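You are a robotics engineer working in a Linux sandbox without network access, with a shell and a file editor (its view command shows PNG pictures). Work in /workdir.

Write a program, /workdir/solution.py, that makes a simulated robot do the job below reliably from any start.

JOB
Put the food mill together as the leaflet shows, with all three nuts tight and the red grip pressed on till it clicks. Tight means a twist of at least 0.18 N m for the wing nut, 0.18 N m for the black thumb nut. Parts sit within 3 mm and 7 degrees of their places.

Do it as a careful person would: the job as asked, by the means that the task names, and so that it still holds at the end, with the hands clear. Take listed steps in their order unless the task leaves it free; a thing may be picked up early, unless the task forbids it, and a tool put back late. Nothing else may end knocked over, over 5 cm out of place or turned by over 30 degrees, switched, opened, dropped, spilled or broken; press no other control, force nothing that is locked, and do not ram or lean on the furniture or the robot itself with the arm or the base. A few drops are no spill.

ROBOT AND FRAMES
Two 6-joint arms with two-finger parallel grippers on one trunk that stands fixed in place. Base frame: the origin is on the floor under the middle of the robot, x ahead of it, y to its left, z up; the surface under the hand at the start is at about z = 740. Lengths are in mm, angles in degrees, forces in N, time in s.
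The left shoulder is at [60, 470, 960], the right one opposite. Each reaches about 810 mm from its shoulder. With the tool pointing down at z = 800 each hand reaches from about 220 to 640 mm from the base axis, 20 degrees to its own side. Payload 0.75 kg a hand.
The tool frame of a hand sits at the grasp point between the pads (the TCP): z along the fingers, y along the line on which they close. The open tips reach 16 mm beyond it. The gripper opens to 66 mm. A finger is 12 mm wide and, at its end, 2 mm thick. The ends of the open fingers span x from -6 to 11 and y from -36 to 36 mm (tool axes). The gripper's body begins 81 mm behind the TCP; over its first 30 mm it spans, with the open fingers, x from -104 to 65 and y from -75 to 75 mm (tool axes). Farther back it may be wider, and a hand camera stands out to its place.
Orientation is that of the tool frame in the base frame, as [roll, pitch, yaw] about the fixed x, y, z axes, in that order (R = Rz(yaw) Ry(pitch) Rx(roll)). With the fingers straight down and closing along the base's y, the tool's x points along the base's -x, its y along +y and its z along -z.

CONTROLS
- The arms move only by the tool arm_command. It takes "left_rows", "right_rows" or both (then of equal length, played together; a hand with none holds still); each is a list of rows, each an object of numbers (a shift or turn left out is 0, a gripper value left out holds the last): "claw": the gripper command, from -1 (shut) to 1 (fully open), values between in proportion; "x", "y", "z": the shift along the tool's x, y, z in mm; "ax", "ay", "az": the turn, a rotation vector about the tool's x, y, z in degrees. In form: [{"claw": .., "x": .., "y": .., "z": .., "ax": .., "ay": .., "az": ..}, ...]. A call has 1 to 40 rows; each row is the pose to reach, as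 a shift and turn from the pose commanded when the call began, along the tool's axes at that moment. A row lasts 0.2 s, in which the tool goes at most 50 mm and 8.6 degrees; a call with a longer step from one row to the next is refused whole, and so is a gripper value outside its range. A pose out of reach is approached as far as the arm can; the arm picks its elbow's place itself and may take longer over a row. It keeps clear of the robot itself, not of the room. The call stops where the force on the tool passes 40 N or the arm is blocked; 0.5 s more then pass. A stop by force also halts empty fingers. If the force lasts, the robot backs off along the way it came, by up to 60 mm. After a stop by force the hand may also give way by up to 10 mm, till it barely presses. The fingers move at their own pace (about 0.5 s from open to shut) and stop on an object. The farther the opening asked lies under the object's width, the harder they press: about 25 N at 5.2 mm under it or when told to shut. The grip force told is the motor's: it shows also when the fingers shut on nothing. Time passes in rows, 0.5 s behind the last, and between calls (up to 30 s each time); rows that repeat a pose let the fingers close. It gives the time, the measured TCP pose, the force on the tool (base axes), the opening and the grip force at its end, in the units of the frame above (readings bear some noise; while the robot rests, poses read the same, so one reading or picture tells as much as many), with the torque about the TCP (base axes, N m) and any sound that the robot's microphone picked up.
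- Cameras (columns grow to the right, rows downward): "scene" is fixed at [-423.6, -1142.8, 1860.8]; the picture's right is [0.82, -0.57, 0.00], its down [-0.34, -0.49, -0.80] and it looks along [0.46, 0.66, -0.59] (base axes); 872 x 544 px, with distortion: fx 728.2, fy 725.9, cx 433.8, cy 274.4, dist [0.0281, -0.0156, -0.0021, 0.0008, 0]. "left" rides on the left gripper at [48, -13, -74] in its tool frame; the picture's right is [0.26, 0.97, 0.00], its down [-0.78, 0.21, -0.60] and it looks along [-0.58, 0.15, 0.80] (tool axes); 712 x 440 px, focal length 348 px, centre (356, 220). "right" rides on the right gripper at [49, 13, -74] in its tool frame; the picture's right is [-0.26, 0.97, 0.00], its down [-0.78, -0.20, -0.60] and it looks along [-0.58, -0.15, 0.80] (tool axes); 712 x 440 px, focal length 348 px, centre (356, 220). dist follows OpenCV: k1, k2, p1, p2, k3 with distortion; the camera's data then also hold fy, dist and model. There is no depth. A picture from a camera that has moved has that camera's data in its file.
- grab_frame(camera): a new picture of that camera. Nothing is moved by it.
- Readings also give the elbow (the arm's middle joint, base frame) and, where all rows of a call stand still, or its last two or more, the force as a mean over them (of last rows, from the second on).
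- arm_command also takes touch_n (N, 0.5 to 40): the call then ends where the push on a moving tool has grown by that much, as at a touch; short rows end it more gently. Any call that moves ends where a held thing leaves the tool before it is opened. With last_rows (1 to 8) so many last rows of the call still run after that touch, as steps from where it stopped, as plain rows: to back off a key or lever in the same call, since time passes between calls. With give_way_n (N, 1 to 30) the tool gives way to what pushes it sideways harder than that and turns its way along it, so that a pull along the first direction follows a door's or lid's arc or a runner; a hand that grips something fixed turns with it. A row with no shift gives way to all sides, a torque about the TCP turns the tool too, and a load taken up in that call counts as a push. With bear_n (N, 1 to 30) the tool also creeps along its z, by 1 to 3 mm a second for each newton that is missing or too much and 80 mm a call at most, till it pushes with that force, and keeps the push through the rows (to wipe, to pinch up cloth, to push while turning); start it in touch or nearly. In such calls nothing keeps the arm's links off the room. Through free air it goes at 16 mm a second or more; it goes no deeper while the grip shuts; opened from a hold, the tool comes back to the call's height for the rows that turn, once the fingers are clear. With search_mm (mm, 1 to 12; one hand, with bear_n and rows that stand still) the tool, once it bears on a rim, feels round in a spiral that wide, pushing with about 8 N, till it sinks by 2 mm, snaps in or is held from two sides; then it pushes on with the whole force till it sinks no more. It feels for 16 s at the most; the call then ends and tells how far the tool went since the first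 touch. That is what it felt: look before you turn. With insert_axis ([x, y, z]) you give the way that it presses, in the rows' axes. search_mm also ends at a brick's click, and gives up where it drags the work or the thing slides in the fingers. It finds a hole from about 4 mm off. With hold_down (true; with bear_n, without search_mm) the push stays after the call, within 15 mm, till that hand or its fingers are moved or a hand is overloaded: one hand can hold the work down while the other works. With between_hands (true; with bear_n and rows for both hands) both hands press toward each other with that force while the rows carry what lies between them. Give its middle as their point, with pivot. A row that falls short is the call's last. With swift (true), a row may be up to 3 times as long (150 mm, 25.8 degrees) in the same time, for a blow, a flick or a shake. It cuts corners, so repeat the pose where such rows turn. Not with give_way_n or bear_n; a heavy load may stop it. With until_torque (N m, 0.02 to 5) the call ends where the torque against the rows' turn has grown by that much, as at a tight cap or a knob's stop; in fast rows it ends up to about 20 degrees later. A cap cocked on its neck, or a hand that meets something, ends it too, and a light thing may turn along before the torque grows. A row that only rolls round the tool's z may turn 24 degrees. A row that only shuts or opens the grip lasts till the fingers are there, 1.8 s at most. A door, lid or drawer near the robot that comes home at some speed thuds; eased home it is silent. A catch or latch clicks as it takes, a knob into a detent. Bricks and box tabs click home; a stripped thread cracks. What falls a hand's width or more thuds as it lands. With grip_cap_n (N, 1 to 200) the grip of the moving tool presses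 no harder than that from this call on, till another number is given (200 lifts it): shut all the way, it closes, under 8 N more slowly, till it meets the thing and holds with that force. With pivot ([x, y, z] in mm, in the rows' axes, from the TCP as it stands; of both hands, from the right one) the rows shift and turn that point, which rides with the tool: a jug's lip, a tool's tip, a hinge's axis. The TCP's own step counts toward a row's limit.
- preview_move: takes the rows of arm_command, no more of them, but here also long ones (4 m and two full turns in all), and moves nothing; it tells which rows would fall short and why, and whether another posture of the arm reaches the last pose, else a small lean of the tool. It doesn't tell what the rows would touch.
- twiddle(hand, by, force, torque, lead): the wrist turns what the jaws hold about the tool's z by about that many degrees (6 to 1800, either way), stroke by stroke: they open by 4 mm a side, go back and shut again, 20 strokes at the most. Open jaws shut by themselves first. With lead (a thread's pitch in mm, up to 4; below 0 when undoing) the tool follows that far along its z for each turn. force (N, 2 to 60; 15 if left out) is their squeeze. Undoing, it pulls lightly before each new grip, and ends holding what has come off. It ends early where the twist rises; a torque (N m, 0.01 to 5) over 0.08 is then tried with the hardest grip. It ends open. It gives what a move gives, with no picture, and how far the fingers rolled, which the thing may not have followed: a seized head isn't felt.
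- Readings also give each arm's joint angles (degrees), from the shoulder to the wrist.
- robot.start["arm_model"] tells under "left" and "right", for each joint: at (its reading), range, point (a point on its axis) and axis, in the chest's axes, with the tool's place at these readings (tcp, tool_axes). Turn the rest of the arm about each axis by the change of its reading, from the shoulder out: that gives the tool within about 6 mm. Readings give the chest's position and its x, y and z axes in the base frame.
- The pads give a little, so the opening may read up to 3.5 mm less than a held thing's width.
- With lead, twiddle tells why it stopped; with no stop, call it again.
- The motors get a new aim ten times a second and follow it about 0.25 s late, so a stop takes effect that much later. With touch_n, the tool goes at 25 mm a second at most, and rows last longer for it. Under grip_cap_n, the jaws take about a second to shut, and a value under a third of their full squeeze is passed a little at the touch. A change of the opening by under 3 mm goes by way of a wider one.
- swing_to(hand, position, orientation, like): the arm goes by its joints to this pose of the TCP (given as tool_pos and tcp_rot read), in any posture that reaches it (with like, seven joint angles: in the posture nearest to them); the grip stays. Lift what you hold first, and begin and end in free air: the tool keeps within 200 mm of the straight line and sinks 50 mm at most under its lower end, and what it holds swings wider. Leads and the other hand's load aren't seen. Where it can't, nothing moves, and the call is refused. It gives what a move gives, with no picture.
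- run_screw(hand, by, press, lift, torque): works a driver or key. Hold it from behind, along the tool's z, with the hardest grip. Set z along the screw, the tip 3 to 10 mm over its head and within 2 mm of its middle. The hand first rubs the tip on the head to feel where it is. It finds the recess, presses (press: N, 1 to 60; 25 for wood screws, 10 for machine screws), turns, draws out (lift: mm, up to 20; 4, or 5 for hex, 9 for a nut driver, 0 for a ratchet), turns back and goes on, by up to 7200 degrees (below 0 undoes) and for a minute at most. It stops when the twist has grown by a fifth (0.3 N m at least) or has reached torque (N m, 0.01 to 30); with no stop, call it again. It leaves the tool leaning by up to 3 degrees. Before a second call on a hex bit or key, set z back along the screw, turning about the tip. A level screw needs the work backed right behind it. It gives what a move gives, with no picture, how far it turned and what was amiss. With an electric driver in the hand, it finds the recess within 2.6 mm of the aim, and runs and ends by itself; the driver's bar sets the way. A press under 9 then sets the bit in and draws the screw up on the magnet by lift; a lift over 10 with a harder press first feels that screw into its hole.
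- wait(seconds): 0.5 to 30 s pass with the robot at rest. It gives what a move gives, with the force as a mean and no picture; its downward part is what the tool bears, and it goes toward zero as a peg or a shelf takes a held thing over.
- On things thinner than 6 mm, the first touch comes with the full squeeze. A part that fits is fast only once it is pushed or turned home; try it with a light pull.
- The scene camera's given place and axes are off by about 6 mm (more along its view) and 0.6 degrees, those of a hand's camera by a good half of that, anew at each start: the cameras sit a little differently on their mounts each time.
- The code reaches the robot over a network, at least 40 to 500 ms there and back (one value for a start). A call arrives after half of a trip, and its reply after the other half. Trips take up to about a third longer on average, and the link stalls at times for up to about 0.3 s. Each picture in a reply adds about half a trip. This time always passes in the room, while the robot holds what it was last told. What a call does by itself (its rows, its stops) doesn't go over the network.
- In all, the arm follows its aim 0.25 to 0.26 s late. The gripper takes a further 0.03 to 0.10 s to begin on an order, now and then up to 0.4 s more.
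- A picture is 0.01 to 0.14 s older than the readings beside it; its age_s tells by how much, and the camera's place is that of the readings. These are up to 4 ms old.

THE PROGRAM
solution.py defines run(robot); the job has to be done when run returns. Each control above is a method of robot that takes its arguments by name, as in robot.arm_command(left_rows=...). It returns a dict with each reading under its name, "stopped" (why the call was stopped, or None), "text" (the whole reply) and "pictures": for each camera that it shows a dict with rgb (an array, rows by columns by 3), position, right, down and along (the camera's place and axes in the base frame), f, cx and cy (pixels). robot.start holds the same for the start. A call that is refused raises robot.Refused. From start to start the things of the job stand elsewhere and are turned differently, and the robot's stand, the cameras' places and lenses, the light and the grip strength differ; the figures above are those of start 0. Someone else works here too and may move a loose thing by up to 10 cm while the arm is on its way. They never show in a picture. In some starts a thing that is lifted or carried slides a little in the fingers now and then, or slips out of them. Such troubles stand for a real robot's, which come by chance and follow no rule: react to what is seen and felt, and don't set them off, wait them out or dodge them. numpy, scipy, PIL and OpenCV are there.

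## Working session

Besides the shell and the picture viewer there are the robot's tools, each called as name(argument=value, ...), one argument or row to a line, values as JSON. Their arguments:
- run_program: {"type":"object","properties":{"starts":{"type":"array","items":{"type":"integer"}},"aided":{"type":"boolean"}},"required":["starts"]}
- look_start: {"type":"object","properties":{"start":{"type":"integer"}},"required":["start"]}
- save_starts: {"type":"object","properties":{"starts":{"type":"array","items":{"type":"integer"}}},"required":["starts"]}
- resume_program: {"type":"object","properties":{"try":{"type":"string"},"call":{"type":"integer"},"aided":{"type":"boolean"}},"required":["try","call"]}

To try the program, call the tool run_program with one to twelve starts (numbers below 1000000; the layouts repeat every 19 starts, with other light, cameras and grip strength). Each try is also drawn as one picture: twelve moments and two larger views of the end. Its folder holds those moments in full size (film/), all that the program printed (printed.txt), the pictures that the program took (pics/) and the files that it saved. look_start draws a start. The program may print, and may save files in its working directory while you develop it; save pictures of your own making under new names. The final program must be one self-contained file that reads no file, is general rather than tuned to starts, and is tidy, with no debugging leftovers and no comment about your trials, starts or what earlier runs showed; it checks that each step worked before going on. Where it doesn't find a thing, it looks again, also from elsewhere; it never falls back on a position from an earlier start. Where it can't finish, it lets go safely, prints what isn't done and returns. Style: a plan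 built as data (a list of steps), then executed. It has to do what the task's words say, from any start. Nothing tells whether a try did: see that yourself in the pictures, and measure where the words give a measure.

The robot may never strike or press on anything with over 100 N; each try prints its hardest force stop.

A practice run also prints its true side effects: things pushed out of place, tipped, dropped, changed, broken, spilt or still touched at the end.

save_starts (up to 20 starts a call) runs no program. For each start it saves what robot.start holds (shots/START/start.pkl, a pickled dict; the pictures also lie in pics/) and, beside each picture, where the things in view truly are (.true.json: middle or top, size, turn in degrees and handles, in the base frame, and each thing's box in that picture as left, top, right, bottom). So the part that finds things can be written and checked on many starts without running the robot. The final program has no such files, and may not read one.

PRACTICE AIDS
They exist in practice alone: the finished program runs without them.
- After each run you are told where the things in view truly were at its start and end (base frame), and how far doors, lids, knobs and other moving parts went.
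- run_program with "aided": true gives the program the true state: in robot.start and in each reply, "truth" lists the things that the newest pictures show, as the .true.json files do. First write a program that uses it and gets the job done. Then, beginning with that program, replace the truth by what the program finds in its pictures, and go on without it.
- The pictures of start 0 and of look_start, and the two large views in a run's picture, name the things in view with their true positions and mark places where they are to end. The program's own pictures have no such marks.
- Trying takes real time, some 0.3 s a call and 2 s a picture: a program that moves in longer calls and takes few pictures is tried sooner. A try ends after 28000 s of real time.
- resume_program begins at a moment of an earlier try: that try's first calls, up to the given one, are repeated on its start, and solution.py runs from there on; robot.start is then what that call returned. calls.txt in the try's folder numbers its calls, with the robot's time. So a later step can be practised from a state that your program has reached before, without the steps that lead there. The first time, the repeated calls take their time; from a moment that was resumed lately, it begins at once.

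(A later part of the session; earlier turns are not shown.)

```bash
cd /workdir; cat src/e_survey.py src/f_parts.py
```

```text
# ---------------------------------------------------------------- calibration

@dataclass(eq=False)
class Thing:
    name: str
    kind: str
    pose: np.ndarray = None       # in the base frame; None while it is not found or is in a hand
    last_seen: np.ndarray = None
    fitted: bool = False          # whether it has its place in the mill

    @property
    def shape(self):
        return SHAPES[self.kind]

    @property
    def middle(self):
        return apply(self.pose, self.shape.middle)


VIEW_DOUBT = spread(0.3, 0.07)
STANDING_DOUBT = spread((100, 100, 0.1), (0.03, 0.03, 30))


def stood(pose):
    return frame((*pose[:2, 3], TABLE_Z)) @ turn(Z, heading(pose[:3, 0]))


def scenery(things, but=()):
    return [(thing.shape, thing.pose) for thing in things if thing.pose is not None and thing not in but]


def fit_mount(arm, views):
    """Shifts the camera on its mount till the fingers' contour lies round what is dark in all these views."""
    bright = np.percentile([view.rgb.max(2) for view in views], 80, axis=0).astype(np.uint8)
    dark = cv2.threshold(bright, 0, 1, cv2.THRESH_BINARY_INV | cv2.THRESH_OTSU)[1]
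    for patch in cv2.findContours(dark, cv2.RETR_EXTERNAL, cv2.CHAIN_APPROX_SIMPLE)[0]:
        cv2.fillConvexPoly(dark, cv2.convexHull(patch), 1)
    outside = cv2.distanceTransform(1 - dark, cv2.DIST_L2, 5) - cv2.distanceTransform(dark, cv2.DIST_L2, 5)
    view = views[0]
    contour = np.vstack([view.outline(*finger, past_fingers=False).points for finger in fingers(view.tool, view.opening)])

    def misses(step):
        return np.r_[sampled(outside, view.project(contour - view.tool[:3, :3] @ step)[None])[0], step / 5]

    arm.errors[18:21] += least_squares(misses, np.zeros(3), lambda step: np.transpose(
        [misses(step + axis / 2) - misses(step - axis / 2) for axis in np.eye(3)]), loss="soft_l1").x
    for view in views:
        view.place()


def calibrate(arms, views, things, reaches, by_colour=False):
    """Fits the arms' errors and the poses of things that stand on the table to all views at once.

    Returns how well each thing was matched.
    """
    doubts = [ARM_DOUBT] * len(arms) + [STANDING_DOUBT] * len(things) + [VIEW_DOUBT] * len(views)
    ends = np.cumsum([len(doubt) for doubt in doubts])
    slots = {owner: slice(end - len(doubt), end) for owner, doubt, end in zip([*arms, *things, *views], doubts, ends)}
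    weights = np.concatenate(doubts) ** -2.0
    for reach in reaches:
        offsets = ([arm.errors for arm in arms] + [difference(thing.pose, stood(thing.pose)) for thing in things]
                   + [view.slack for view in views])
        normal, pull = np.diag(weights), -weights * np.concatenate(offsets)
        tallies = {thing: np.zeros(2) for thing in things}
        for view in views:
            hand, tool = fingers(view.tool, view.opening), view.tool[:3, 3]
            targets = [(None, *finger, [other]) for finger, other in zip(hand, hand[::-1])]
            targets += [(thing, thing.shape, thing.pose, scenery(things, but=[thing])) for thing in things]
            for thing, shape, pose, cover in targets:
                outline, middle = view.outline(shape, pose, cover, past_fingers=thing is not None), apply(pose, shape.middle)
                rows = np.zeros((6, len(weights)))
                rows[:, slots[view.arm]][:, -6:] = -lever(middle - view.eye) @ np.kron(np.eye(2), view.tool[:3, :3])
                if thing is None:
                    matrix, vector, _ = view.measure(outline, middle, min(reach, 3))
                else:
                    matrix, vector, counts = view.measure(outline, middle, reach, by_colour)
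                    tallies[thing] += counts
                    rows[:, slots[thing]] = lever(middle - pose[:3, 3])
                    rows[:, slots[view]] = -lever(middle - tool)
                    rows[:, slots[view.arm]] -= lever(middle - tool) @ view.arm.tool_slopes(view.joints)
                blur = np.linalg.inv(np.eye(6) + matrix * np.r_[[0.12] * 3, [0.15 / shape.radius] * 3] ** 2)
                normal += rows.T @ blur @ matrix @ rows
                pull += rows.T @ blur @ vector
        change = np.linalg.solve(normal, pull)
        for arm in arms:
            arm.errors = arm.errors + change[slots[arm]]
        for thing in things:
            thing.pose = nudged(thing.pose, change[slots[thing]])
        for view in views:
            view.slack = view.slack + change[slots[view]]
            view.place()
    return [share(tally) for tally in tallies.values()]


# ---------------------------------------------------------------- finding things

CELL = 4.0
CELLS = np.stack(np.meshgrid(np.arange(180, 900, CELL), np.arange(-660, 660, CELL), indexing="ij"), -1)


def over_cells(z):
    return np.dstack([CELLS, np.broadcast_to(z, CELLS.shape[:2])])


def at_cells(values, points):
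    index = np.rint((points[..., :2] - CELLS[0, 0]) / CELL).astype(int).clip(0, np.array(values.shape) - 1)
    return values[index[..., 0], index[..., 1]]


def distance_from(marked):
    return CELL * cv2.distanceTransform(np.uint8(~marked), cv2.DIST_L2, 5)


def painted(bodies, values):
    """Over the CELLS: the value of the last of these convex bodies that stands over each."""
    image = np.zeros(CELLS.shape[:2], np.float32)
    for corners, value in zip(bodies, values):
        cv2.fillConvexPoly(image, cv2.convexHull(np.int32(np.rint((corners[:, 1::-1] - CELLS[0, 0, ::-1]) / CELL))), value)
    return image


def footprint(things):
    return painted([apply(pose, shape.corners) for shape, pose in things], [1] * len(things)) > 0


def heights(things):
    solids = sorted((apply(pose, solid.corners) for shape, pose in things for solid in shape.solids), key=lambda c: c[:, 2].max())
    return painted(solids, [corners[:, 2].max() for corners in solids]).clip(TABLE_Z)


def guess_board(views, side):
    """The place on this side where a board covers most blue and least wood."""
    cells = over_cells(TABLE_Z + BOARD_TOP)
    votes = sum(sampled(np.float32(view.grounds[1] - 0.5 * view.grounds[0]), view.project(cells)) * view.shows(cells) for view in views)
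    offsets, found = np.mgrid[-50:51, -50:51].transpose(1, 2, 0) * CELL, []
    for yaw in range(0, 180, 6):
        inside = (abs(offsets @ turn(Z, yaw)[:2, :2]) < (105, 155)).all(-1)
        scores = cv2.filter2D(votes, -1, np.float32(inside), borderType=cv2.BORDER_CONSTANT) * (CELLS[..., 1] * side > 0)
        found.append((scores.max(), yaw, *CELLS.reshape(-1, 2)[scores.argmax()]))
    _, yaw, x, y = max(found)
    return frame((x, y, TABLE_Z)) @ turn(Z, yaw)


RIM = Shape(lines=[closed(ring(radius, RIM_Z, 64)) for radius in (93.3, 98)], masses=[lathe((20, 50), (20, 60))], spacing=5)
ON_TABLE = spread((20, 20, 0.7), (0.15, 0.15, 10))


def showing(views, point, count, others=()):
    """The views that show what lies round this point, the nearest first."""
    around = point + grid(15, 15)
    views = [view for view in views if (view.shows(around) & ~hidden(around, view.eye, others)).mean() > 0.7]
    return sorted(views, key=lambda view: np.linalg.norm(view.eye - point))[:count]


def find_hopper(views, near, half):
    """The rim gives its place, the red handle its rough heading, and the fittings round the rim the fine one."""
    pose, = scan(views, RIM, [frame((*near, TABLE_Z))], grid(half, 5), 5, 1)
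    pose = align(views, RIM, pose, ON_TABLE, 4).pose
    handle = np.linspace((125, 0, 108), (165, 0, 108), 5)
    handles = np.array([apply(pose @ turn(Z, yaw), handle) for yaw in range(0, 360, 2)])
    red = sum((sampled(np.float32(view.red), view.project(handles)) * view.shows(handles)).sum(1) for view in views)
    return fit_hopper(views, pose @ turn(Z, 2 * np.convolve(np.tile(red, 3), np.ones(5), "same")[180:360].argmax()), 4)


def fit_hopper(views, pose, within, others=()):
    shape, doubt = SHAPES["hopper"], spread((3 * within, 3 * within, 0.7), (0.2, 0.2, 1.5))
    first = align(views, shape, stood(pose), doubt, within, others)
    turned, = scan(views, FITTINGS, [first.pose @ turn(Z, yaw) for yaw in np.arange(-8, 8.1, 0.8)], np.zeros((1, 3)), 1.5, 1, others)
    second = align(views, shape, stood(turned), doubt, 1.2, others)
    return second if second.share > first.share + 0.004 else first


def find_leaflet(views, others):
    poses = [frame((700, 0, TABLE_Z)) @ turn(Z, yaw) for yaw in range(-15, 16, 3)]
    shifts = grid(300, 8)
    found = scan(views, SHAPES["leaflet"], poses, shifts[abs(shifts[:, 0]) < 150], 8, 3, others)
    return max((align(views, SHAPES["leaflet"], pose, ON_TABLE, 8, others) for pose in found), key=lambda fit: fit.share * fit.length)


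def ground(points, boards):
    """The height of the table, or of a board, under each point."""
    on_board = sum((abs(apply(inverse(pose), points)[..., :2]) < (105, 155)).all(-1) for _, pose in boards)
    return TABLE_Z + BOARD_TOP * (on_board > 0)


def clutter(views, boards, others):
    """Over the CELLS: how well the views agree that something lies there, and whether any shows it."""
    cells = over_cells(ground(over_cells(TABLE_Z), boards) + 5)
    odds, total = np.zeros((2, *CELLS.shape[:2]))
    for view in views:
        (brightness, warmth, _), on_board = cv2.split(view.colours()), view.silhouette(boards)
        odd = view.red.copy()
        for area, bare, way in zip((~on_board, on_board), view.grounds, (-1, 1)):
            if (area & bare).sum() > 300:
                odd |= area & ((way * (warmth - np.median(warmth[area & bare])) > 0.27)
                               | (brightness < np.median(brightness[area & bare]) - 0.8))
        edge = grown(on_board, 3) & ~grown(on_board, -5)
        seen = 1 - (grown(view.silhouette(others), 3) | edge & ~grown(grown(odd, -2), 2))
        weight = view.shows(cells) * 1e7 / np.linalg.norm(cells - view.eye, axis=-1) ** 3
        odds += weight * sampled(np.float32(grown(odd, 1) * seen), view.project(cells))
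        total += weight * sampled(np.float32(seen), view.project(cells))
    return odds / (total + 0.05), total > 0.1


def table_top(bare, leaflet):
    """The CELLS of the table, but for those under and behind the leaflet."""
    rows, columns = (np.flatnonzero(bare.sum(axis) * CELL > 150) for axis in (1, 0))
    top = np.zeros(bare.shape, bool)
    top[rows[0] + 1:rows[-1], columns[0] + 2:columns[-1] - 1] = True
    local = apply(inverse(leaflet), over_cells(TABLE_Z))
    return top & ((local[..., 0] < -4) | (abs(local[..., 1]) > 235))


# ---------------------------------------------------------------- the parts

Hold = namedtuple("Hold", "height width yaw step")
Kind = namedtuple("Kind", "period colour footprint tips_up rests holds")

# period: the turn about its axis after which a part looks the same (0: any).  footprint: in mm2.
# tips_up: from how far over it falls back upright.  rests: the ways it can lie, as (tilt, spin about its axis).
# holds: where on its axis the fingers take it, how wide it is there, and from which sides (yaw, then every step).
KINDS = {
    "disc": Kind(0, "steel", 7800, 12, [(0, 0)], [Hold(11, 13.8, 0, 15)]),
    "paddle": Kind(360, "steel", 6000, 24, [(0, 0)] + [(115, spin) for spin in range(0, 360, 60)],
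                   [Hold(62, 11.6, 0, 15), Hold(73, 11.6, 0, 15)]),
    "bar": Kind(180, "steel", 5400, 24, [(0, 0)], [Hold(3.9, 22.2, 0, 180)]),
    "crank": Kind(360, "steel", 1600, 24, [(0, 0), (90, 0), (90, 180), (172, 90)],
                  [Hold(7, 19.8, 0, 180), Hold(12.5, 19.8, 90, 180)]),
    "grip": Kind(0, "red", 550, 12, [(0, 0), (80, 0), (180, 0)], [Hold(27, 27, 0, 15)]),
    "sleeve": Kind(0, "black", 480, 12, [(0, 0), (90, 0)], [Hold(31, 21.6, 0, 15), Hold(21, 21.6, 0, 15)]),
    "thumb nut": Kind(0, "black", 600, 36, [(0, 0), (92, 0), (180, 0)], [Hold(7.5, 25.5, 0, 15)]),
    "wing nut": Kind(180, "steel", 220, 36, [(0, 0), (121, 0), (90, 25), (90, -25), (45, 90), (180, 0)],
                     [Hold(4.5, 13.8, 0, 180), Hold(10, 31.4, 90, 180), Hold(7, 13.8, 0, 180), Hold(13, 31.4, 90, 180)]),
}
LYING = spread((20, 20, 2), (6, 6, 20))
FOUND = 0.42


def laid(shape, pose, place, boards):
    """The pose with the shape's middle over that place, let down on what lies under it."""
    pose = frame(np.r_[place[:2] - apply(pose, shape.middle)[:2], 0]) @ pose
    points = apply(pose, shape.cloud)
    return shift(z=(ground(points, boards) - points[:, 2]).max()) @ pose


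def lies(kind, place, boards):
    """The poses in which a part may lie at that place: at rest, or leaning off the edge of a board."""
    shape, period, rests = SHAPES[kind], KINDS[kind].period, KINDS[kind].rests
    step = int(np.clip(250 / shape.radius, 3, 15))
    poses = [turn(Z, yaw) @ turn(X, slant) @ turn(Z, spin) for slant, spin in rests
             for yaw in range(0, 360 if slant % 180 else max(period, 1), max(step, 10) if slant else step)]
    for _, board in boards:
        local = apply(inverse(board), [*place[:2], TABLE_Z])[:2]
        beyond = abs(local) - (105, 155)
        for way in np.flatnonzero((abs(beyond) < 0.7 * shape.radius + 5) & (beyond.max() < shape.radius)):
            edge = np.cross(Z, board[:3, way] * np.sign(local[way]))
            poses += [turn(edge, lean) @ turn(Z, yaw) for lean in (11, 22, 34, 46) if lean * shape.radius < 1700
                      for yaw in range(0, max(period, 1), max(step, 10))]
    return [laid(shape, pose, place, boards) for pose in poses]


def has_colour(views, kind, pose):
    red, dark = [], []
    for view in views:
        inside = view.silhouette([(SHAPES[kind], pose)]) & ~view.masked
        red.append(view.red[inside])
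        dark.append(view.rgb[inside].max(1) < 0.45 * np.percentile(view.rgb[::8, ::8].max(2), 75))
    red, dark = (np.concatenate([[False], *values]).mean() for values in (red, dark))
    return {"red": red > 0.5, "black": dark > 0.5, "steel": red < 0.3 and dark < 0.6}[KINDS[kind].colour]


def likeliest(fits):
    """The best fit; where there is little between them, one that stands upright."""
    return max(fits, key=lambda fit: fit.share + 0.05 * (tilt(fit.pose) < 6))


def fit_part(views, kind, cells, boards, others):
    """The best fit of a part whose middle lies over one of these cells; None if it has the wrong colour."""
    shape, place = SHAPES[kind], np.r_[cells.mean(0), TABLE_Z + 10]
    views = showing(views, place, 4, others)
    if len(views) < 2:
        return None
    step = CELL if shape.radius > 30 else CELL / 2
    places = np.unique(np.round((cells[:, None] + grid(CELL, step)[:, :2]).reshape(-1, 2) / step), axis=0) * step
    places = places[np.linalg.norm(places - place[:2], axis=1) < max(30, np.ptp(cells, axis=0).max() / 2 - 0.3 * shape.radius)]
    found = scan(views[:3], shape, lies(kind, place, boards), np.c_[places - place[:2], 0 * places[:, 0]], step, None, others)
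    by_tilt = {round(tilt(pose)): pose for pose in found[::-1]}
    found = [pose for pose in found if by_tilt[round(tilt(pose))] is pose]
    found = found[:1] + [laid(shape, pose, apply(pose, shape.middle), boards) for pose in found[:3] + [by_tilt[0]]]
    fit = likeliest([align(views, shape, pose, LYING, step, others) for pose in found])
    return fit if has_colour(views, kind, fit.pose) else None


def patches(marked, smallest):
    count, labels = cv2.connectedComponents(np.uint8(marked))
    return [CELLS[labels == label] for label in range(1, count) if (labels == label).sum() * CELL ** 2 >= smallest]


def find_part(views, kind, marked, boards, others):
    """The best fit of a part among the marked CELLS, or None."""
    area, best = KINDS[kind].footprint, None
    for cells in sorted(patches(marked, 0.3 * area), key=lambda cells: abs(np.log(len(cells) * CELL ** 2 / area))):
        fit = fit_part(views, kind, cells, boards, others)
        if fit and fit.share > (best.share if best else FOUND):
            best = fit
        if best and best.share > 0.6:
            break
    return best
```

```bash
cd /workdir; cat src/g_bench.py
```

```text
# ---------------------------------------------------------------- moving about and looking

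# x, y, z, yaw and pitch of the left hand; the right one mirrors them.
HIGH_VIEWS = [(290, 380, 1060, -5, -5), (420, 340, 1050, -20, -5), (520, 420, 1020, -5, 5), (440, 440, 1030, -95, 0),
              (430, 230, 1030, -85, 0), (430, 130, 1010, -35, 15), (300, 220, 1010, -105, -5), (520, 250, 1000, -175, -8)]
LOW_VIEWS = [(330, 300, 935, 65, 20), (570, 290, 935, -30, 20), (300, 110, 935, -70, 10), (450, 470, 935, -130, 20)]
PARTS = {"disc": "disc", "paddle": "paddle", "bar": "bar", "crank": "crank", "grip": "grip", "sleeve": "sleeve",
         "thumb nut": "thumb nut", "first wing nut": "wing nut", "second wing nut": "wing nut"}
CLEAR = 15.0


def steady(path):
    return allowed(np.array(path[-1])) and abs(np.diff(path, axis=0)).max(initial=0) < 0.4


class Bench:
    """The two arms, and what is known of the things on the table."""

    def __init__(self, robot):
        self.link = Link(robot)
        self.arms = [Arm(self.link, name) for name in SIDES]
        kinds = {"left board": "board", "right board": "board", "peg": "peg", "leaflet": "leaflet", "hopper": "hopper", **PARTS}
        self.things = {name: Thing(name, kind) for name, kind in kinds.items()}
        self.hopper, self.top = self.things["hopper"], None
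        self.random, self.failures = np.random.default_rng(0), 0

    def other(self, arm):
        return self.arms[arm is self.arms[0]]

    def nearest(self, point):
        return min(self.arms, key=lambda arm: np.linalg.norm(point - shoulder(arm.side)))

    def scenery(self, *but):
        return scenery(self.things.values(), but)

    def boards(self):
        return scenery(thing for thing in self.things.values() if thing.kind == "board")

    def uprights(self, *but):
        return scenery((thing for thing in self.things.values() if thing.kind != "board"), but)

    def mill(self):
        return [self.hopper] + [thing for thing in self.things.values() if thing.fitted]

    def loose(self):
        return [self.things[name] for name in PARTS if not self.things[name].fitted]

    def obstacles(self, *but):
        return [(ROOM, np.eye(4))] + self.scenery(*but)

    def whim(self, count):
        """Small random costs, so that after a failure things are tried another way."""
        return self.random.uniform(0, min(self.failures, 3), count)

    def route(self, arm, goal, opening):
        """Joint paths that lead up, across and down to the goal, no higher than is needed."""
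        ends, other = (arm.tool(), goal), self.other(arm)
        fixed = self.obstacles() + other.bulk(other.tool())
        openings = arm.opening, opening, opening
        margins = [clearance(arm.bulk(pose, width), fixed, CLEAR + 2) - 2 for pose, width in zip(ends, openings)]
        margins.insert(1, CLEAR)
        levels = [pose[2, 3] for pose in ends]
        outwards = [[Z] + [-pose[:3, 2]] * int(10 < tilt(pose @ DOWN) < 65) for pose in ends]
        for ways in product(*outwards):
            for level in sorted([max(levels), *min(levels) + np.arange(0, 300, 20)]):
                over = [pose if level <= pose[2, 3] else arm.drawn_in(frame(way * (level - pose[2, 3]) / way[2]) @ pose)
                        for pose, way in zip(ends, ways)]
                first, last = arm.line(ends[0], over[0]), arm.line(over[1], goal)
                count = int(abs(last[0] - first[-1]) @ (550, 550, 450, 200, 200, 100) / 20) + 2
                legs = first, list(np.linspace(first[-1], arm.joints_for(over[1]), count)), last
                if all(map(steady, legs)) and all(clearance(arm.bulk(arm.tool_at(joints), openings[k]), fixed, margins[k]) >= margins[k]
                                                  for k in (1, 2, 0) for joints in legs[k][::-1]):
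                    return legs
        raise Trouble(f"the {arm.name} hand has no free way")

    def travel(self, arm, goal, opening=None):
        if arm.adrift:
            arm.anchor()
        up, across, down = self.route(arm, goal, arm.opening if opening is None else opening)
        if len(up) > 1:
            arm.follow(up, 22)
        arm.follow(across, 25 if arm.load else 36, opening)
        if len(down) > 1:
            arm.follow(down, 18)

    def park(self, arm):
        place = frame((270, 480 * arm.side, 1080)) @ DOWN
        if np.linalg.norm(difference(arm.tool(), place) / spread(40, 15)) > 1:
            self.travel(arm, place)
            arm.anchor()

    def go(self, arm, goal, opening=None):
        """Takes a hand to the goal, once the other one is out of the way."""
        self.park(self.other(arm))
        self.travel(arm, goal, opening)

    def survey(self, arm, stations):
        views = []
        for x, y, z, yaw, pitch in stations:
            tool = frame(np.r_[x, y * arm.side, z] + 8 * self.whim(3)) @ pointing(yaw * arm.side, pitch)
            if allowed(arm.joints_for(tool)) and clearance(hand(tool, FULL_OPENING), self.obstacles(), 20) >= 20:
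                self.go(arm, tool, FULL_OPENING)
                views.append(arm.look())
        return views

    def views_of(self, point, radius, *but):
        """Close views from two sides of what lies within radius of the point."""
        arm = self.nearest(point)
        arm = self.other(arm) if arm.load else arm
        azimuth, fixed, views = heading(point - shoulder(arm.side)), self.obstacles(), []
        cover = self.uprights(*but)
        for side in (-1, 1) if arm.side * arm.joints()[5] > 0 else (1, -1):
            choices = np.array(list(product(range(20, 160, 20), range(0, 60, 12), 55 + 0.7 * radius + np.array([0, 30, 70, 130]))))
            tools = np.array([frame(point) @ pointing(azimuth, pitch) @ turn(Z, side * roll) @ shift(x=0.4 * back - 18, z=-back)
                              for roll, pitch, back in choices])
            costs = arm.strain(tools) + abs(choices - (60, 0, 0)) @ (1 / 40, 1 / 30, 1 / 30) + self.whim(len(tools))
            around = point + grid(0.3 * radius, 0.3 * radius)
            for tool in tools[cheapest(costs, len(costs))]:
                if (clearance(hand(tool, FULL_OPENING), fixed, CLEAR + 3) >= CLEAR + 3
                        and hidden(around, (tool @ arm.mount())[:3, 3], cover).mean() < 0.3):
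                    self.go(arm, tool, FULL_OPENING)
                    views.append(arm.look())
                    break
        if not views:
            raise Trouble("no camera gets a free view")
        return views

    def find_loose(self, views):
        """Checks the loose parts that these views show, and finds those that are missing."""
        boards, standing = self.boards(), self.uprights(*self.loose())
        odds, seen = clutter(views, boards, standing)
        if self.top is None:
            self.top = table_top(seen & (odds < 0.3), self.things["leaflet"].pose)
        marked = cv2.morphologyEx(np.uint8((odds > 0.5) & self.top), cv2.MORPH_OPEN, np.ones((2, 2))) > 0
        for part in self.loose():
            near = showing(views, part.middle, 4, standing) if part.pose is not None else []
            if len(near) > 2:
                fit = align(near, part.shape, part.pose, LYING, 2, self.scenery(part))
                part.pose, part.last_seen = fit.pose if fit.share > 0.3 else None, part.middle
        for part in self.loose():
            if part.pose is None and all(arm.load is not part for arm in self.arms):
                fit = find_part(views, part.kind, marked & ~grown(footprint(scenery(self.loose())), 1), boards, self.uprights())
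                part.pose = fit and fit.pose

    def search(self, part):
        """Looks over the table for a part that is not where it was."""
        first, views = self.arms[0] if part.last_seen is None else self.nearest(part.last_seen), []
        for arm in (first, self.other(first)):
            if not arm.load:
                views += self.survey(arm, HIGH_VIEWS + LOW_VIEWS)
                self.refit_hopper(showing(views, self.hopper.pose[:3, 3] + RIM_Z * Z, 4))
                self.find_loose(views)
                if part.pose is not None:
                    return
        raise Trouble(f"the {part.name} is not to be seen")

    def locate(self, part):
        """Measures from close by how a loose part lies, after searching for it if need be."""
        for _ in range(3):
            if part.pose is None:
                self.search(part)
            views, others = self.views_of(part.middle, part.shape.radius, part), self.scenery(part)
            anew = fit_part(views, part.kind, (part.middle + grid(8, CELL))[:, :2], self.boards(), others)
            fit = likeliest([align(views, part.shape, part.pose, LYING, 2.5, others)] + [anew] * (anew is not None))
            part.pose, part.last_seen = fit.pose if fit.share > FOUND else None, part.middle
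            if part.pose is not None:
                return
        raise Trouble(f"the {part.name} is not where it seemed to be")

    def move_mill(self, pose):
        change = pose @ inverse(self.hopper.pose)
        for thing in self.mill():
            thing.pose = change @ thing.pose

    def refit_hopper(self, views, held=()):
        """Follows the hopper, and what is in it, to where these views show it."""
        if not views:
            return
        others = self.scenery(self.hopper) + list(held)
        fit = fit_hopper(views, self.hopper.pose, 2.5, others)
        if fit.share < FOUND:
            near, = scan(views, RIM, [stood(self.hopper.pose)], grid(21, 3), 3, 1, held)
            fit = best_fit([fit, fit_hopper(views, near, 2.5, others)])
        if fit.share > 0.3:
            self.move_mill(fit.pose)
        elif fit.length > 300:
            self.seek_hopper()
            raise Trouble("the hopper was not where it had been")

    def seek_hopper(self):
        centre = self.hopper.pose[:3, 3] + RIM_Z * Z
        fit = find_hopper(self.views_of(centre, 260, *self.things.values()), centre[:2], 130)
        if fit.share > 0.3:
            self.move_mill(fit.pose)

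    def refit_on_mill(self, views, part, held=(), turns=0):
        """Follows a fitted part that has a little play, or may have turned by up to `turns` degrees."""
        others, pose = self.scenery(part) + list(held), part.pose
        doubt = spread((0.8, 0.8, 0.3), (0.2, 0.2, 3))
        fits = [align(views, part.shape, pose, doubt, 1.2, others)]
        if turns and KINDS[part.kind].period:
            found = scan(views, part.shape, [pose @ turn(Z, yaw) for yaw in range(-turns, turns, 2)], grid(1, 1), 1.5, 3, others)
            fits += [align(views, part.shape, start, doubt, 1.2, others) for start in found]
        fit = best_fit(fits)
        if fit.share > 0.25:
            part.pose = flush(fit.pose, pose)
        return fit

    def check_grip(self, arm, view):
        """Measures how the load sits in the fingers, in which it may have slid."""
        part, tool, others = arm.load, view.tool, self.scenery()
        if arm.opening < arm.hold.width - 5:
            raise Slipped(f"the {part.name} is gone from the fingers")
        axes = tool[:3, :3]
        fit = align([view], part.shape, tool @ arm.taken, spread((0.7, 0.3, 0.7), (0.7, 1.5, 0.7)), 1.2, others, axes)
        found = scan([view], part.shape, [tool @ turn(Y, pitch) @ arm.taken for pitch in range(-24, 25, 3)],
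                     grid(9, 1.5)[:, [0, 2, 1]] @ axes.T, 1.5, 2, others)
        slid = best_fit([align([view], part.shape, pose, spread((2, 0.3, 2), (1, 4, 1)), 1.5, others, axes) for pose in found])
        if slid.share > max(fit.share + 0.08, 0.3):
            fit, arm.taken = slid, inverse(tool) @ slid.pose
        if fit.share > 0.25:
            arm.grip = inverse(tool) @ fit.pose


def flush(pose, seat):
    """The pose, set square on the plane of the seat."""
    local = inverse(seat) @ pose
    return seat @ shift(*local[:2, 3]) @ turn(Z, heading(local[:3, 0]))


def cheapest(costs, count):
    order = np.argsort(costs)[:count]
    return order[np.isfinite(costs[order])]
```

```bash
cd /workdir; cat src/h_plan.py
```

```text
# ---------------------------------------------------------------- choosing grasps and places

Grasp = namedtuple("Grasp", "cost hold pitch pose")
Choice = namedtuple("Choice", "cost index opening")
Way = namedtuple("Way", "cost arm hold start grasp opening target release")
APPROACH, LIFT, HOVER, TIPPED = 35.0, 15.0, 7.0, 40.0
SPOTS = np.array([frame((x, y, 0)) for x, y in product(range(275, 640, 25), range(-525, 526, 25))])


@cache
def grasps(kind):
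    """The tool poses, in the part's frame, at which the fingers can shut on it."""
    found, part = [], [(SHAPES[kind], np.eye(4))]
    for rank, hold in enumerate(KINDS[kind].holds):
        for pitch, beyond in product(range(-175, 176, 7), (8, 5, 3, 2, 1)):
            pose = shift(z=hold.height) @ turn(Z, hold.yaw) @ pointing(0, pitch) @ shift(x=-2.5, z=beyond - 16)
            if all(clearance(hand(turn(Z, spin) @ pose, hold.width + 4), part, 1) > 0.7 for spin in (0, 180)):
                found.append(Grasp(rank + min(abs(pitch) / 35, 1.5) ** 2 + 1.2 / beyond, hold, pitch, pose))
    return found


class Planner:
    """Works out how one part can be moved among the other things; with the mill at `mill`, if that is given."""

    def __init__(self, bench, part, mill=None):
        self.bench, self.part = bench, part
        self.grounds, self.others = [(ROOM, np.eye(4))] + bench.boards(), bench.uprights(part)
        if mill is not None:
            self.others = bench.uprights(part, *bench.mill()) + [(bench.hopper.shape, mill), (WHOLE_MILL, mill)]
        self.floors = cv2.erode(heights(bench.boards()), np.ones((3, 3)))
        self.tops = heights(bench.boards() + self.others)

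    def costs(self, arm, tools, lift=LIFT):
        """What it roughly costs to have the tool at each of these poses, back along its axis, and higher by lift."""
        costs, free = np.full(len(tools), np.inf), np.flatnonzero(tools[:, 2, 2] < 0.6)
        for points, under, margin in ((HAND_CORNERS, self.floors, 0.6), (PALM_POINTS, self.tops, 0)):
            points = carried(tools[free], points)
            free = free[(points[..., 2] > at_cells(under, points) + margin).all(1)]
        if len(free):
            tools = tools[free]
            poses = np.vstack([tools, tools @ shift(z=-APPROACH), shift(z=lift) @ tools])
            costs[free] = arm.strain(poses).reshape(3, -1).max(0) + 1 + tools[:, 2, 2]
        return costs

    def roomiest(self, tools, costs, width, lift=LIFT):
        """Of these tool poses, the cheapest at which the hand has room to open, shut and back off."""
        best = None
        for index, (extra, opening) in product(cheapest(costs, 12), ((0, width + 16), (0.8, width + 8))):
            tool, cost = tools[index], costs[index] + extra
            there = hand(tool, opening) + fingers(tool, width + 2)
            if best and best.cost <= cost or clearance(there, self.grounds, 1) < 0.6:
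                continue
            gap = clearance(there, self.others, 6)
            for part in (0.5, 1):
                for pose in (tool @ shift(z=-part * APPROACH), shift(z=part * lift) @ tool):
                    gap = clearance(hand(pose, opening), self.others, gap) if gap > 1.5 else gap
            if gap > 1.5 and not (best and best.cost < cost + (6 - gap) / 4):
                best = Choice(cost + (6 - gap) / 4, index, opening)
        return best

    def takes(self, pose):
        """For each arm and grasp that reach the part at that pose: the grasp from every side, and what each side costs."""
        part = self.part
        starts = [pose] + [pose @ shift(z=2 * part.shape.middle[2]) @ DOWN] * (part.kind in ("sleeve", "bar"))
        for arm, start, grasp in product(self.bench.arms, starts, grasps(part.kind)):
            sides = spins(grasp.hold.step) @ grasp.pose
            costs = grasp.cost + self.costs(arm, start @ sides) + self.bench.whim(len(sides))
            if np.isfinite(costs.min()):
                yield arm, start, grasp.hold, sides, costs

    def can_take(self):
        return any(self.roomiest(start @ sides, costs, hold.width) for _, start, hold, sides, costs in self.takes(self.part.pose))

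    def carry(self, pose, targets, extras=0.0, lift=LIFT):
        """The best way to take the part from that pose and bring it to one of the targets with one hand, or None."""
        best, rough = None, [(costs.min() + (self.costs(arm, targets @ sides[costs.argmin()], lift) + extras).min(),
                              arm, start, hold, sides, costs) for arm, start, hold, sides, costs in self.takes(pose)]
        for bound, arm, start, hold, sides, costs in sorted(rough, key=lambda entry: entry[0]):
            if bound > (best.cost - 0.5 if best else 60):
                break
            take = self.roomiest(start @ sides, costs, hold.width)
            if take:
                tools = targets @ sides[take.index]
                put = self.roomiest(tools, self.costs(arm, tools, lift) + extras, hold.width, lift)
                if put and not (best and best.cost < take.cost + put.cost):
                    best = Way(take.cost + put.cost, arm, hold, start, sides[take.index], take.opening,
                               targets[put.index], put.opening)
        return best

    def resting_places(self, rest, keep_off=False):
        """The poses in which the part may be set down in that attitude, and what each costs."""
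        shape, on_board = self.part.shape, footprint(self.bench.boards())
        level = np.maximum(distance_from(on_board), distance_from(~on_board))
        room = distance_from(~self.bench.top | keep_off | footprint(self.others))
        poses = (SPOTS[:, None] @ spins(30) @ grounded(shape, rest)).reshape(-1, 4, 4)
        poses[:, 2, 3] += at_cells(self.floors, poses[:, :3, 3])
        points = carried(poses, shape.cloud[::len(shape.cloud) // 60 + 1])
        free = at_cells(room, points).min(1)
        usable = (at_cells(level, points).min(1) > 10) & (free > 16)
        return poses[usable], (50 - free[usable]).clip(0) / 20

    def onward_costs(self, rest, poses, seats, lift):
        """Roughly what it would cost to bring the part from each of these poses, all in that attitude, to its seat."""
        best, lying = np.full(len(poses), 25.0), grounded(self.part.shape, rest)
        deepest = {(grasp.hold, grasp.pitch, spin): grasp for grasp in grasps(self.part.kind)[::-1]
                   for spin in range(0, 360, max(grasp.hold.step, 90))
                   if apply(lying @ turn(Z, spin) @ grasp.pose, HAND_CORNERS)[:, 2].min() > 0.7}
        for arm, ((_, _, spin), grasp) in product(self.bench.arms, deepest.items()):
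            side = turn(Z, spin) @ grasp.pose
            end = self.costs(arm, seats @ side, lift).min()
            if tilt(rest) > TIPPED:
                end = min(end, 9 if abs(grasp.pitch) < KINDS[self.part.kind].tips_up + 50 else 9 + abs(grasp.pitch) / 15)
            if np.isfinite(end):
                best = np.minimum(best, grasp.cost + end + self.costs(arm, poses @ side))
        return best

    def relay(self, seats=None, lift=LIFT, keep_off=False):
        """The best way to set the part down elsewhere: off the `keep_off` CELLS, or where it is easier to bring to its seat."""
        part, options = self.part, []
        for extra, rest in ways_to_rest(part):
            if any(option.cost < extra + 8 for option in options):
                break
            poses, costs = self.resting_places(rest, keep_off)
            if not len(poses) or self.carry(part.pose, poses[::7]) is None:
                continue
            settles = np.eye(4) if tilt(rest) < TIPPED else rest
            lying = poses @ inverse(grounded(part.shape, rest)) @ grounded(part.shape, settles)
            onward = 0 * costs if seats is None else self.onward_costs(settles, lying, seats, lift)
            costs = extra + costs + onward + np.linalg.norm(poses[:, :2, 3] - part.pose[:2, 3], axis=1) / 400
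            for _ in range(5):
                good = cheapest(costs + self.bench.random.uniform(0, 6, len(costs)), 500)
                way = self.carry(part.pose, poses[good], costs[good]) if len(good) else None
                if way is None:
                    break
                apart = np.linalg.norm(poses - way.target, axis=(1, 2))
                following = seats is None or self.carry(lying[apart.argmin()], seats, lift=lift)
                options.append(way if following else way._replace(cost=way.cost + 8))
                if following:
                    break
                costs[apart < 30] = np.inf
        return min(options, key=lambda option: option.cost, default=None)


def grounded(shape, rest):
    """The shape in that attitude, with its middle over the origin and its lowest point level with it."""
    return shift(*-apply(rest, shape.middle)[:2], -apply(rest, shape.corners)[:, 2].min()) @ rest


def ways_to_rest(part):
    """How a part may be set down, and at what cost: upright, so that it tips upright, or in another way."""
    yield 0, np.eye(4)
    for slant in range(12, KINDS[part.kind].tips_up + 1, 12):
        yield 1 + slant / 12, turn(X, slant)
    for slant, spin in KINDS[part.kind].rests[1:]:
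        if slant < tilt(part.pose if part.pose is not None else DOWN) + 15:
            yield 5, turn(X, slant) @ turn(Z, spin)


FEET = np.array([(85 * x, 85 * y, 0) for x in (-1, 1) for y in (-1, 1)])
HANDLE = np.linspace((100, 0, 0), (175, 0, 0), 4)


def slid(pose, steps):
    """The pose after each of these steps on the table (x, y and degrees)."""
    angles = np.radians(steps[..., 2]) + np.arctan2(pose[1, 0], pose[0, 0])
    poses = np.zeros((*angles.shape, 4, 4)) + stood(pose)
    poses[..., :2, 3] += steps[..., :2]
    poses[..., :2, :2] = np.moveaxis([[np.cos(angles), -np.sin(angles)], [np.sin(angles), np.cos(angles)]], (0, 1), (-2, -1))
    return poses


def upright_strain(arm, points):
    tools = np.zeros((len(points), 4, 4)) + pointing(-40 * arm.side)
    tools[:, :3, 3] = points
    return arm.strain(tools)


def slides(bench, steps):
    """The hopper's paths for these steps; whether its feet keep to bare table; and, by part, whether it is in the way."""
    paths, moving = slid(bench.hopper.pose, steps[:, None] * np.linspace(0, 1, 13)[:, None]), steps.any(1)
    feet, handles, blocked = carried(paths, FEET), carried(paths, HANDLE), {}
    room = at_cells(distance_from(~bench.top | footprint(bench.boards())), feet)
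    free = (room >= np.minimum(room[:, :1] - 2, 16)).all((1, 2)) & ((room[:, -1].min(1) >= 16) | ~moving)
    for part in bench.loose():
        if part.pose is not None:
            room = distance_from(footprint(scenery([part])))
            tall = apply(part.pose, part.shape.corners)[:, 2].max() > TABLE_Z + 70
            blocked[part] = moving & ((at_cells(room, feet).min((1, 2)) < 18)
                                      | (at_cells(room, paths[..., :3, 3]).min(1) < (125 if tall else 75))
                                      | tall & (at_cells(room, handles).min((1, 2)) < 24))
    return paths, free, blocked


def reach_cost(arm, points):
    """What it costs to lean the hand as far as it must to reach these points."""
    beyond = np.linalg.norm(points[:, :2] - shoulder(arm.side)[:2], axis=1) - 570
    return (beyond.clip(0, 170) / 115) ** 2


def plan_hopper(bench):
    """Where the hands can work on the hopper: the first stretch of the way there, the place, and the parts in the way."""
    steps = np.array(list(product(range(-220, 141, 10), range(-160, 161, 10), range(-90, 91, 10))), float)
    goals, moved = slid(bench.hopper.pose, steps), np.hypot(*steps[:, :2].T)
    costs = steps.any(1) * (2 + moved / 80 + abs(steps[:, 2]) / 50 + 0.5 * ((moved > 45) | (abs(steps[:, 2]) > 25)))
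    centres, *studs = carried(goals, np.array([(0, 0, 170), (0, STUD_Y, 165), (0, -STUD_Y, 165)])).swapaxes(0, 1)
    for points in (centres, *studs):
        costs += 1.5 * np.minimum(*(upright_strain(arm, points) for arm in bench.arms))
    for part in bench.loose():
        if part.pose is not None:
            arm = bench.nearest(part.middle)
            costs += 0.5 * sum(reach_cost(arm, points) for points in (studs if part.kind == "wing nut" else [centres]))
            costs += (200 - np.linalg.norm(centres[:, :2] - part.middle[:2], axis=1)).clip(0, 70) / 35
            if part.kind == "bar":
                costs += 0.5 * np.min([arm.strain(goals @ shift(z=160) @ pointing(yaw, pitch) @ shift(z=-14)) + (pitch / 35) ** 2
                                       for yaw in (90, -90) for pitch in range(0, 29, 7)], axis=0).clip(None, 12)
    order = cheapest(costs, 6000)
    paths, free, blocked = slides(bench, steps[order])
    moving = steps[order].any(1)
    costs = np.where(free, costs[order] + 2 * sum(blocked.values()) + moving * bench.whim(len(order)) / 2, np.inf)
    for best in cheapest(costs, 40):
        for path in (paths[best], paths[best, :9], paths[best, :6]) if moving[best] else [paths[best, :1]]:
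            if len(path) == 1 or plan_drag(bench, path):
                return path, paths[best, -1], [part for part in blocked if blocked[part][best]]
    raise Trouble("there is no place for the hopper within reach")


def plan_parking(bench, part):
    """A path for the hopper that leaves a hand room to take the part."""
    steps = np.array(list(product(range(-150, 151, 30), range(-120, 121, 30), range(-60, 61, 30))), float)
    paths, free, blocked = slides(bench, steps)
    apart = np.linalg.norm(paths[:, -1, :2, 3] - part.middle[:2], axis=1)
    costs = np.hypot(*steps[:, :2].T) / 80 + abs(steps[:, 2]) / 50 + (260 - apart).clip(0) / 25 + bench.whim(len(steps))
    for path in paths[cheapest(np.where(free & ~np.any(list(blocked.values()), axis=0), costs, np.inf), 40)]:
        if plan_drag(bench, path) and Planner(bench, part, path[-1]).can_take():
            return path
    raise Trouble(f"no hand can take the {part.name} as it lies")


def plan_drag(bench, path):
    """The arm, and its grasp on the rim, that slide the hopper along the path; or None."""
    options, mill = [], bench.mill()
    for arm, angle, flip in product(bench.arms, (30, 45, 60, 120, 135, 150, 180, 210, 225, 240, 300, 315, 330), (90, -90)):
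        grasp = turn(Z, angle) @ shift(x=91, z=105) @ turn(Y, 33) @ pointing(flip)
        tools = np.vstack([path[:1] @ grasp @ shift(z=-50), path @ grasp, path[-1:] @ grasp @ shift(z=-50)])
        options.append((arm.strain(tools).max() + bench.whim(1)[0], arm, grasp, tools))
    for cost, arm, grasp, tools in sorted(options, key=lambda option: option[0]):
        if (np.isfinite(cost) and steady([arm.joints_for(tool) for tool in tools])
                and all(clearance(hand(tool, 40), bench.obstacles(*mill), 10) >= 10 for tool in tools)
                and all(clearance(hand(tool, 40), scenery(mill, [bench.hopper]) + [(ROOM, np.eye(4))], 4) >= 4 for tool in tools[:2])):
            return arm, grasp
    return None


def plan_post(bench, arm, turning):
    """A pose of the shut hand in the way of the crank, clear of the other hand as it turns at `turning`."""
    choices = np.array(list(product(range(0, 360, 10), range(-60, 61, 15), (78, 70), (0, 180))))
    tools = np.array([stood(bench.hopper.pose) @ turn(Z, angle) @ shift(x=54, z=136) @ pointing(180 + skew, pitch)
                      @ turn(Z, flip) @ shift(x=-2.5, z=-16) for angle, skew, pitch, flip in choices])
    costs = (np.maximum(arm.strain(tools), arm.strain(shift(z=60) @ tools)) + (choices[:, 1] / 50) ** 2
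             + (78 - choices[:, 2]) / 10 + choices[:, 3] / 180 + bench.whim(len(tools)))
    for tool in tools[cheapest(costs, 400)]:
        if (clearance(hand(tool, 0), [(TURNING_HAND, turning)], 8) >= 8
                and all(clearance(hand(shift(z=z) @ tool, 0), bench.obstacles(), 6) >= 6 for z in (0, 20, 40))):
            return tool
    raise Trouble("no hand can hold the crank back")
```

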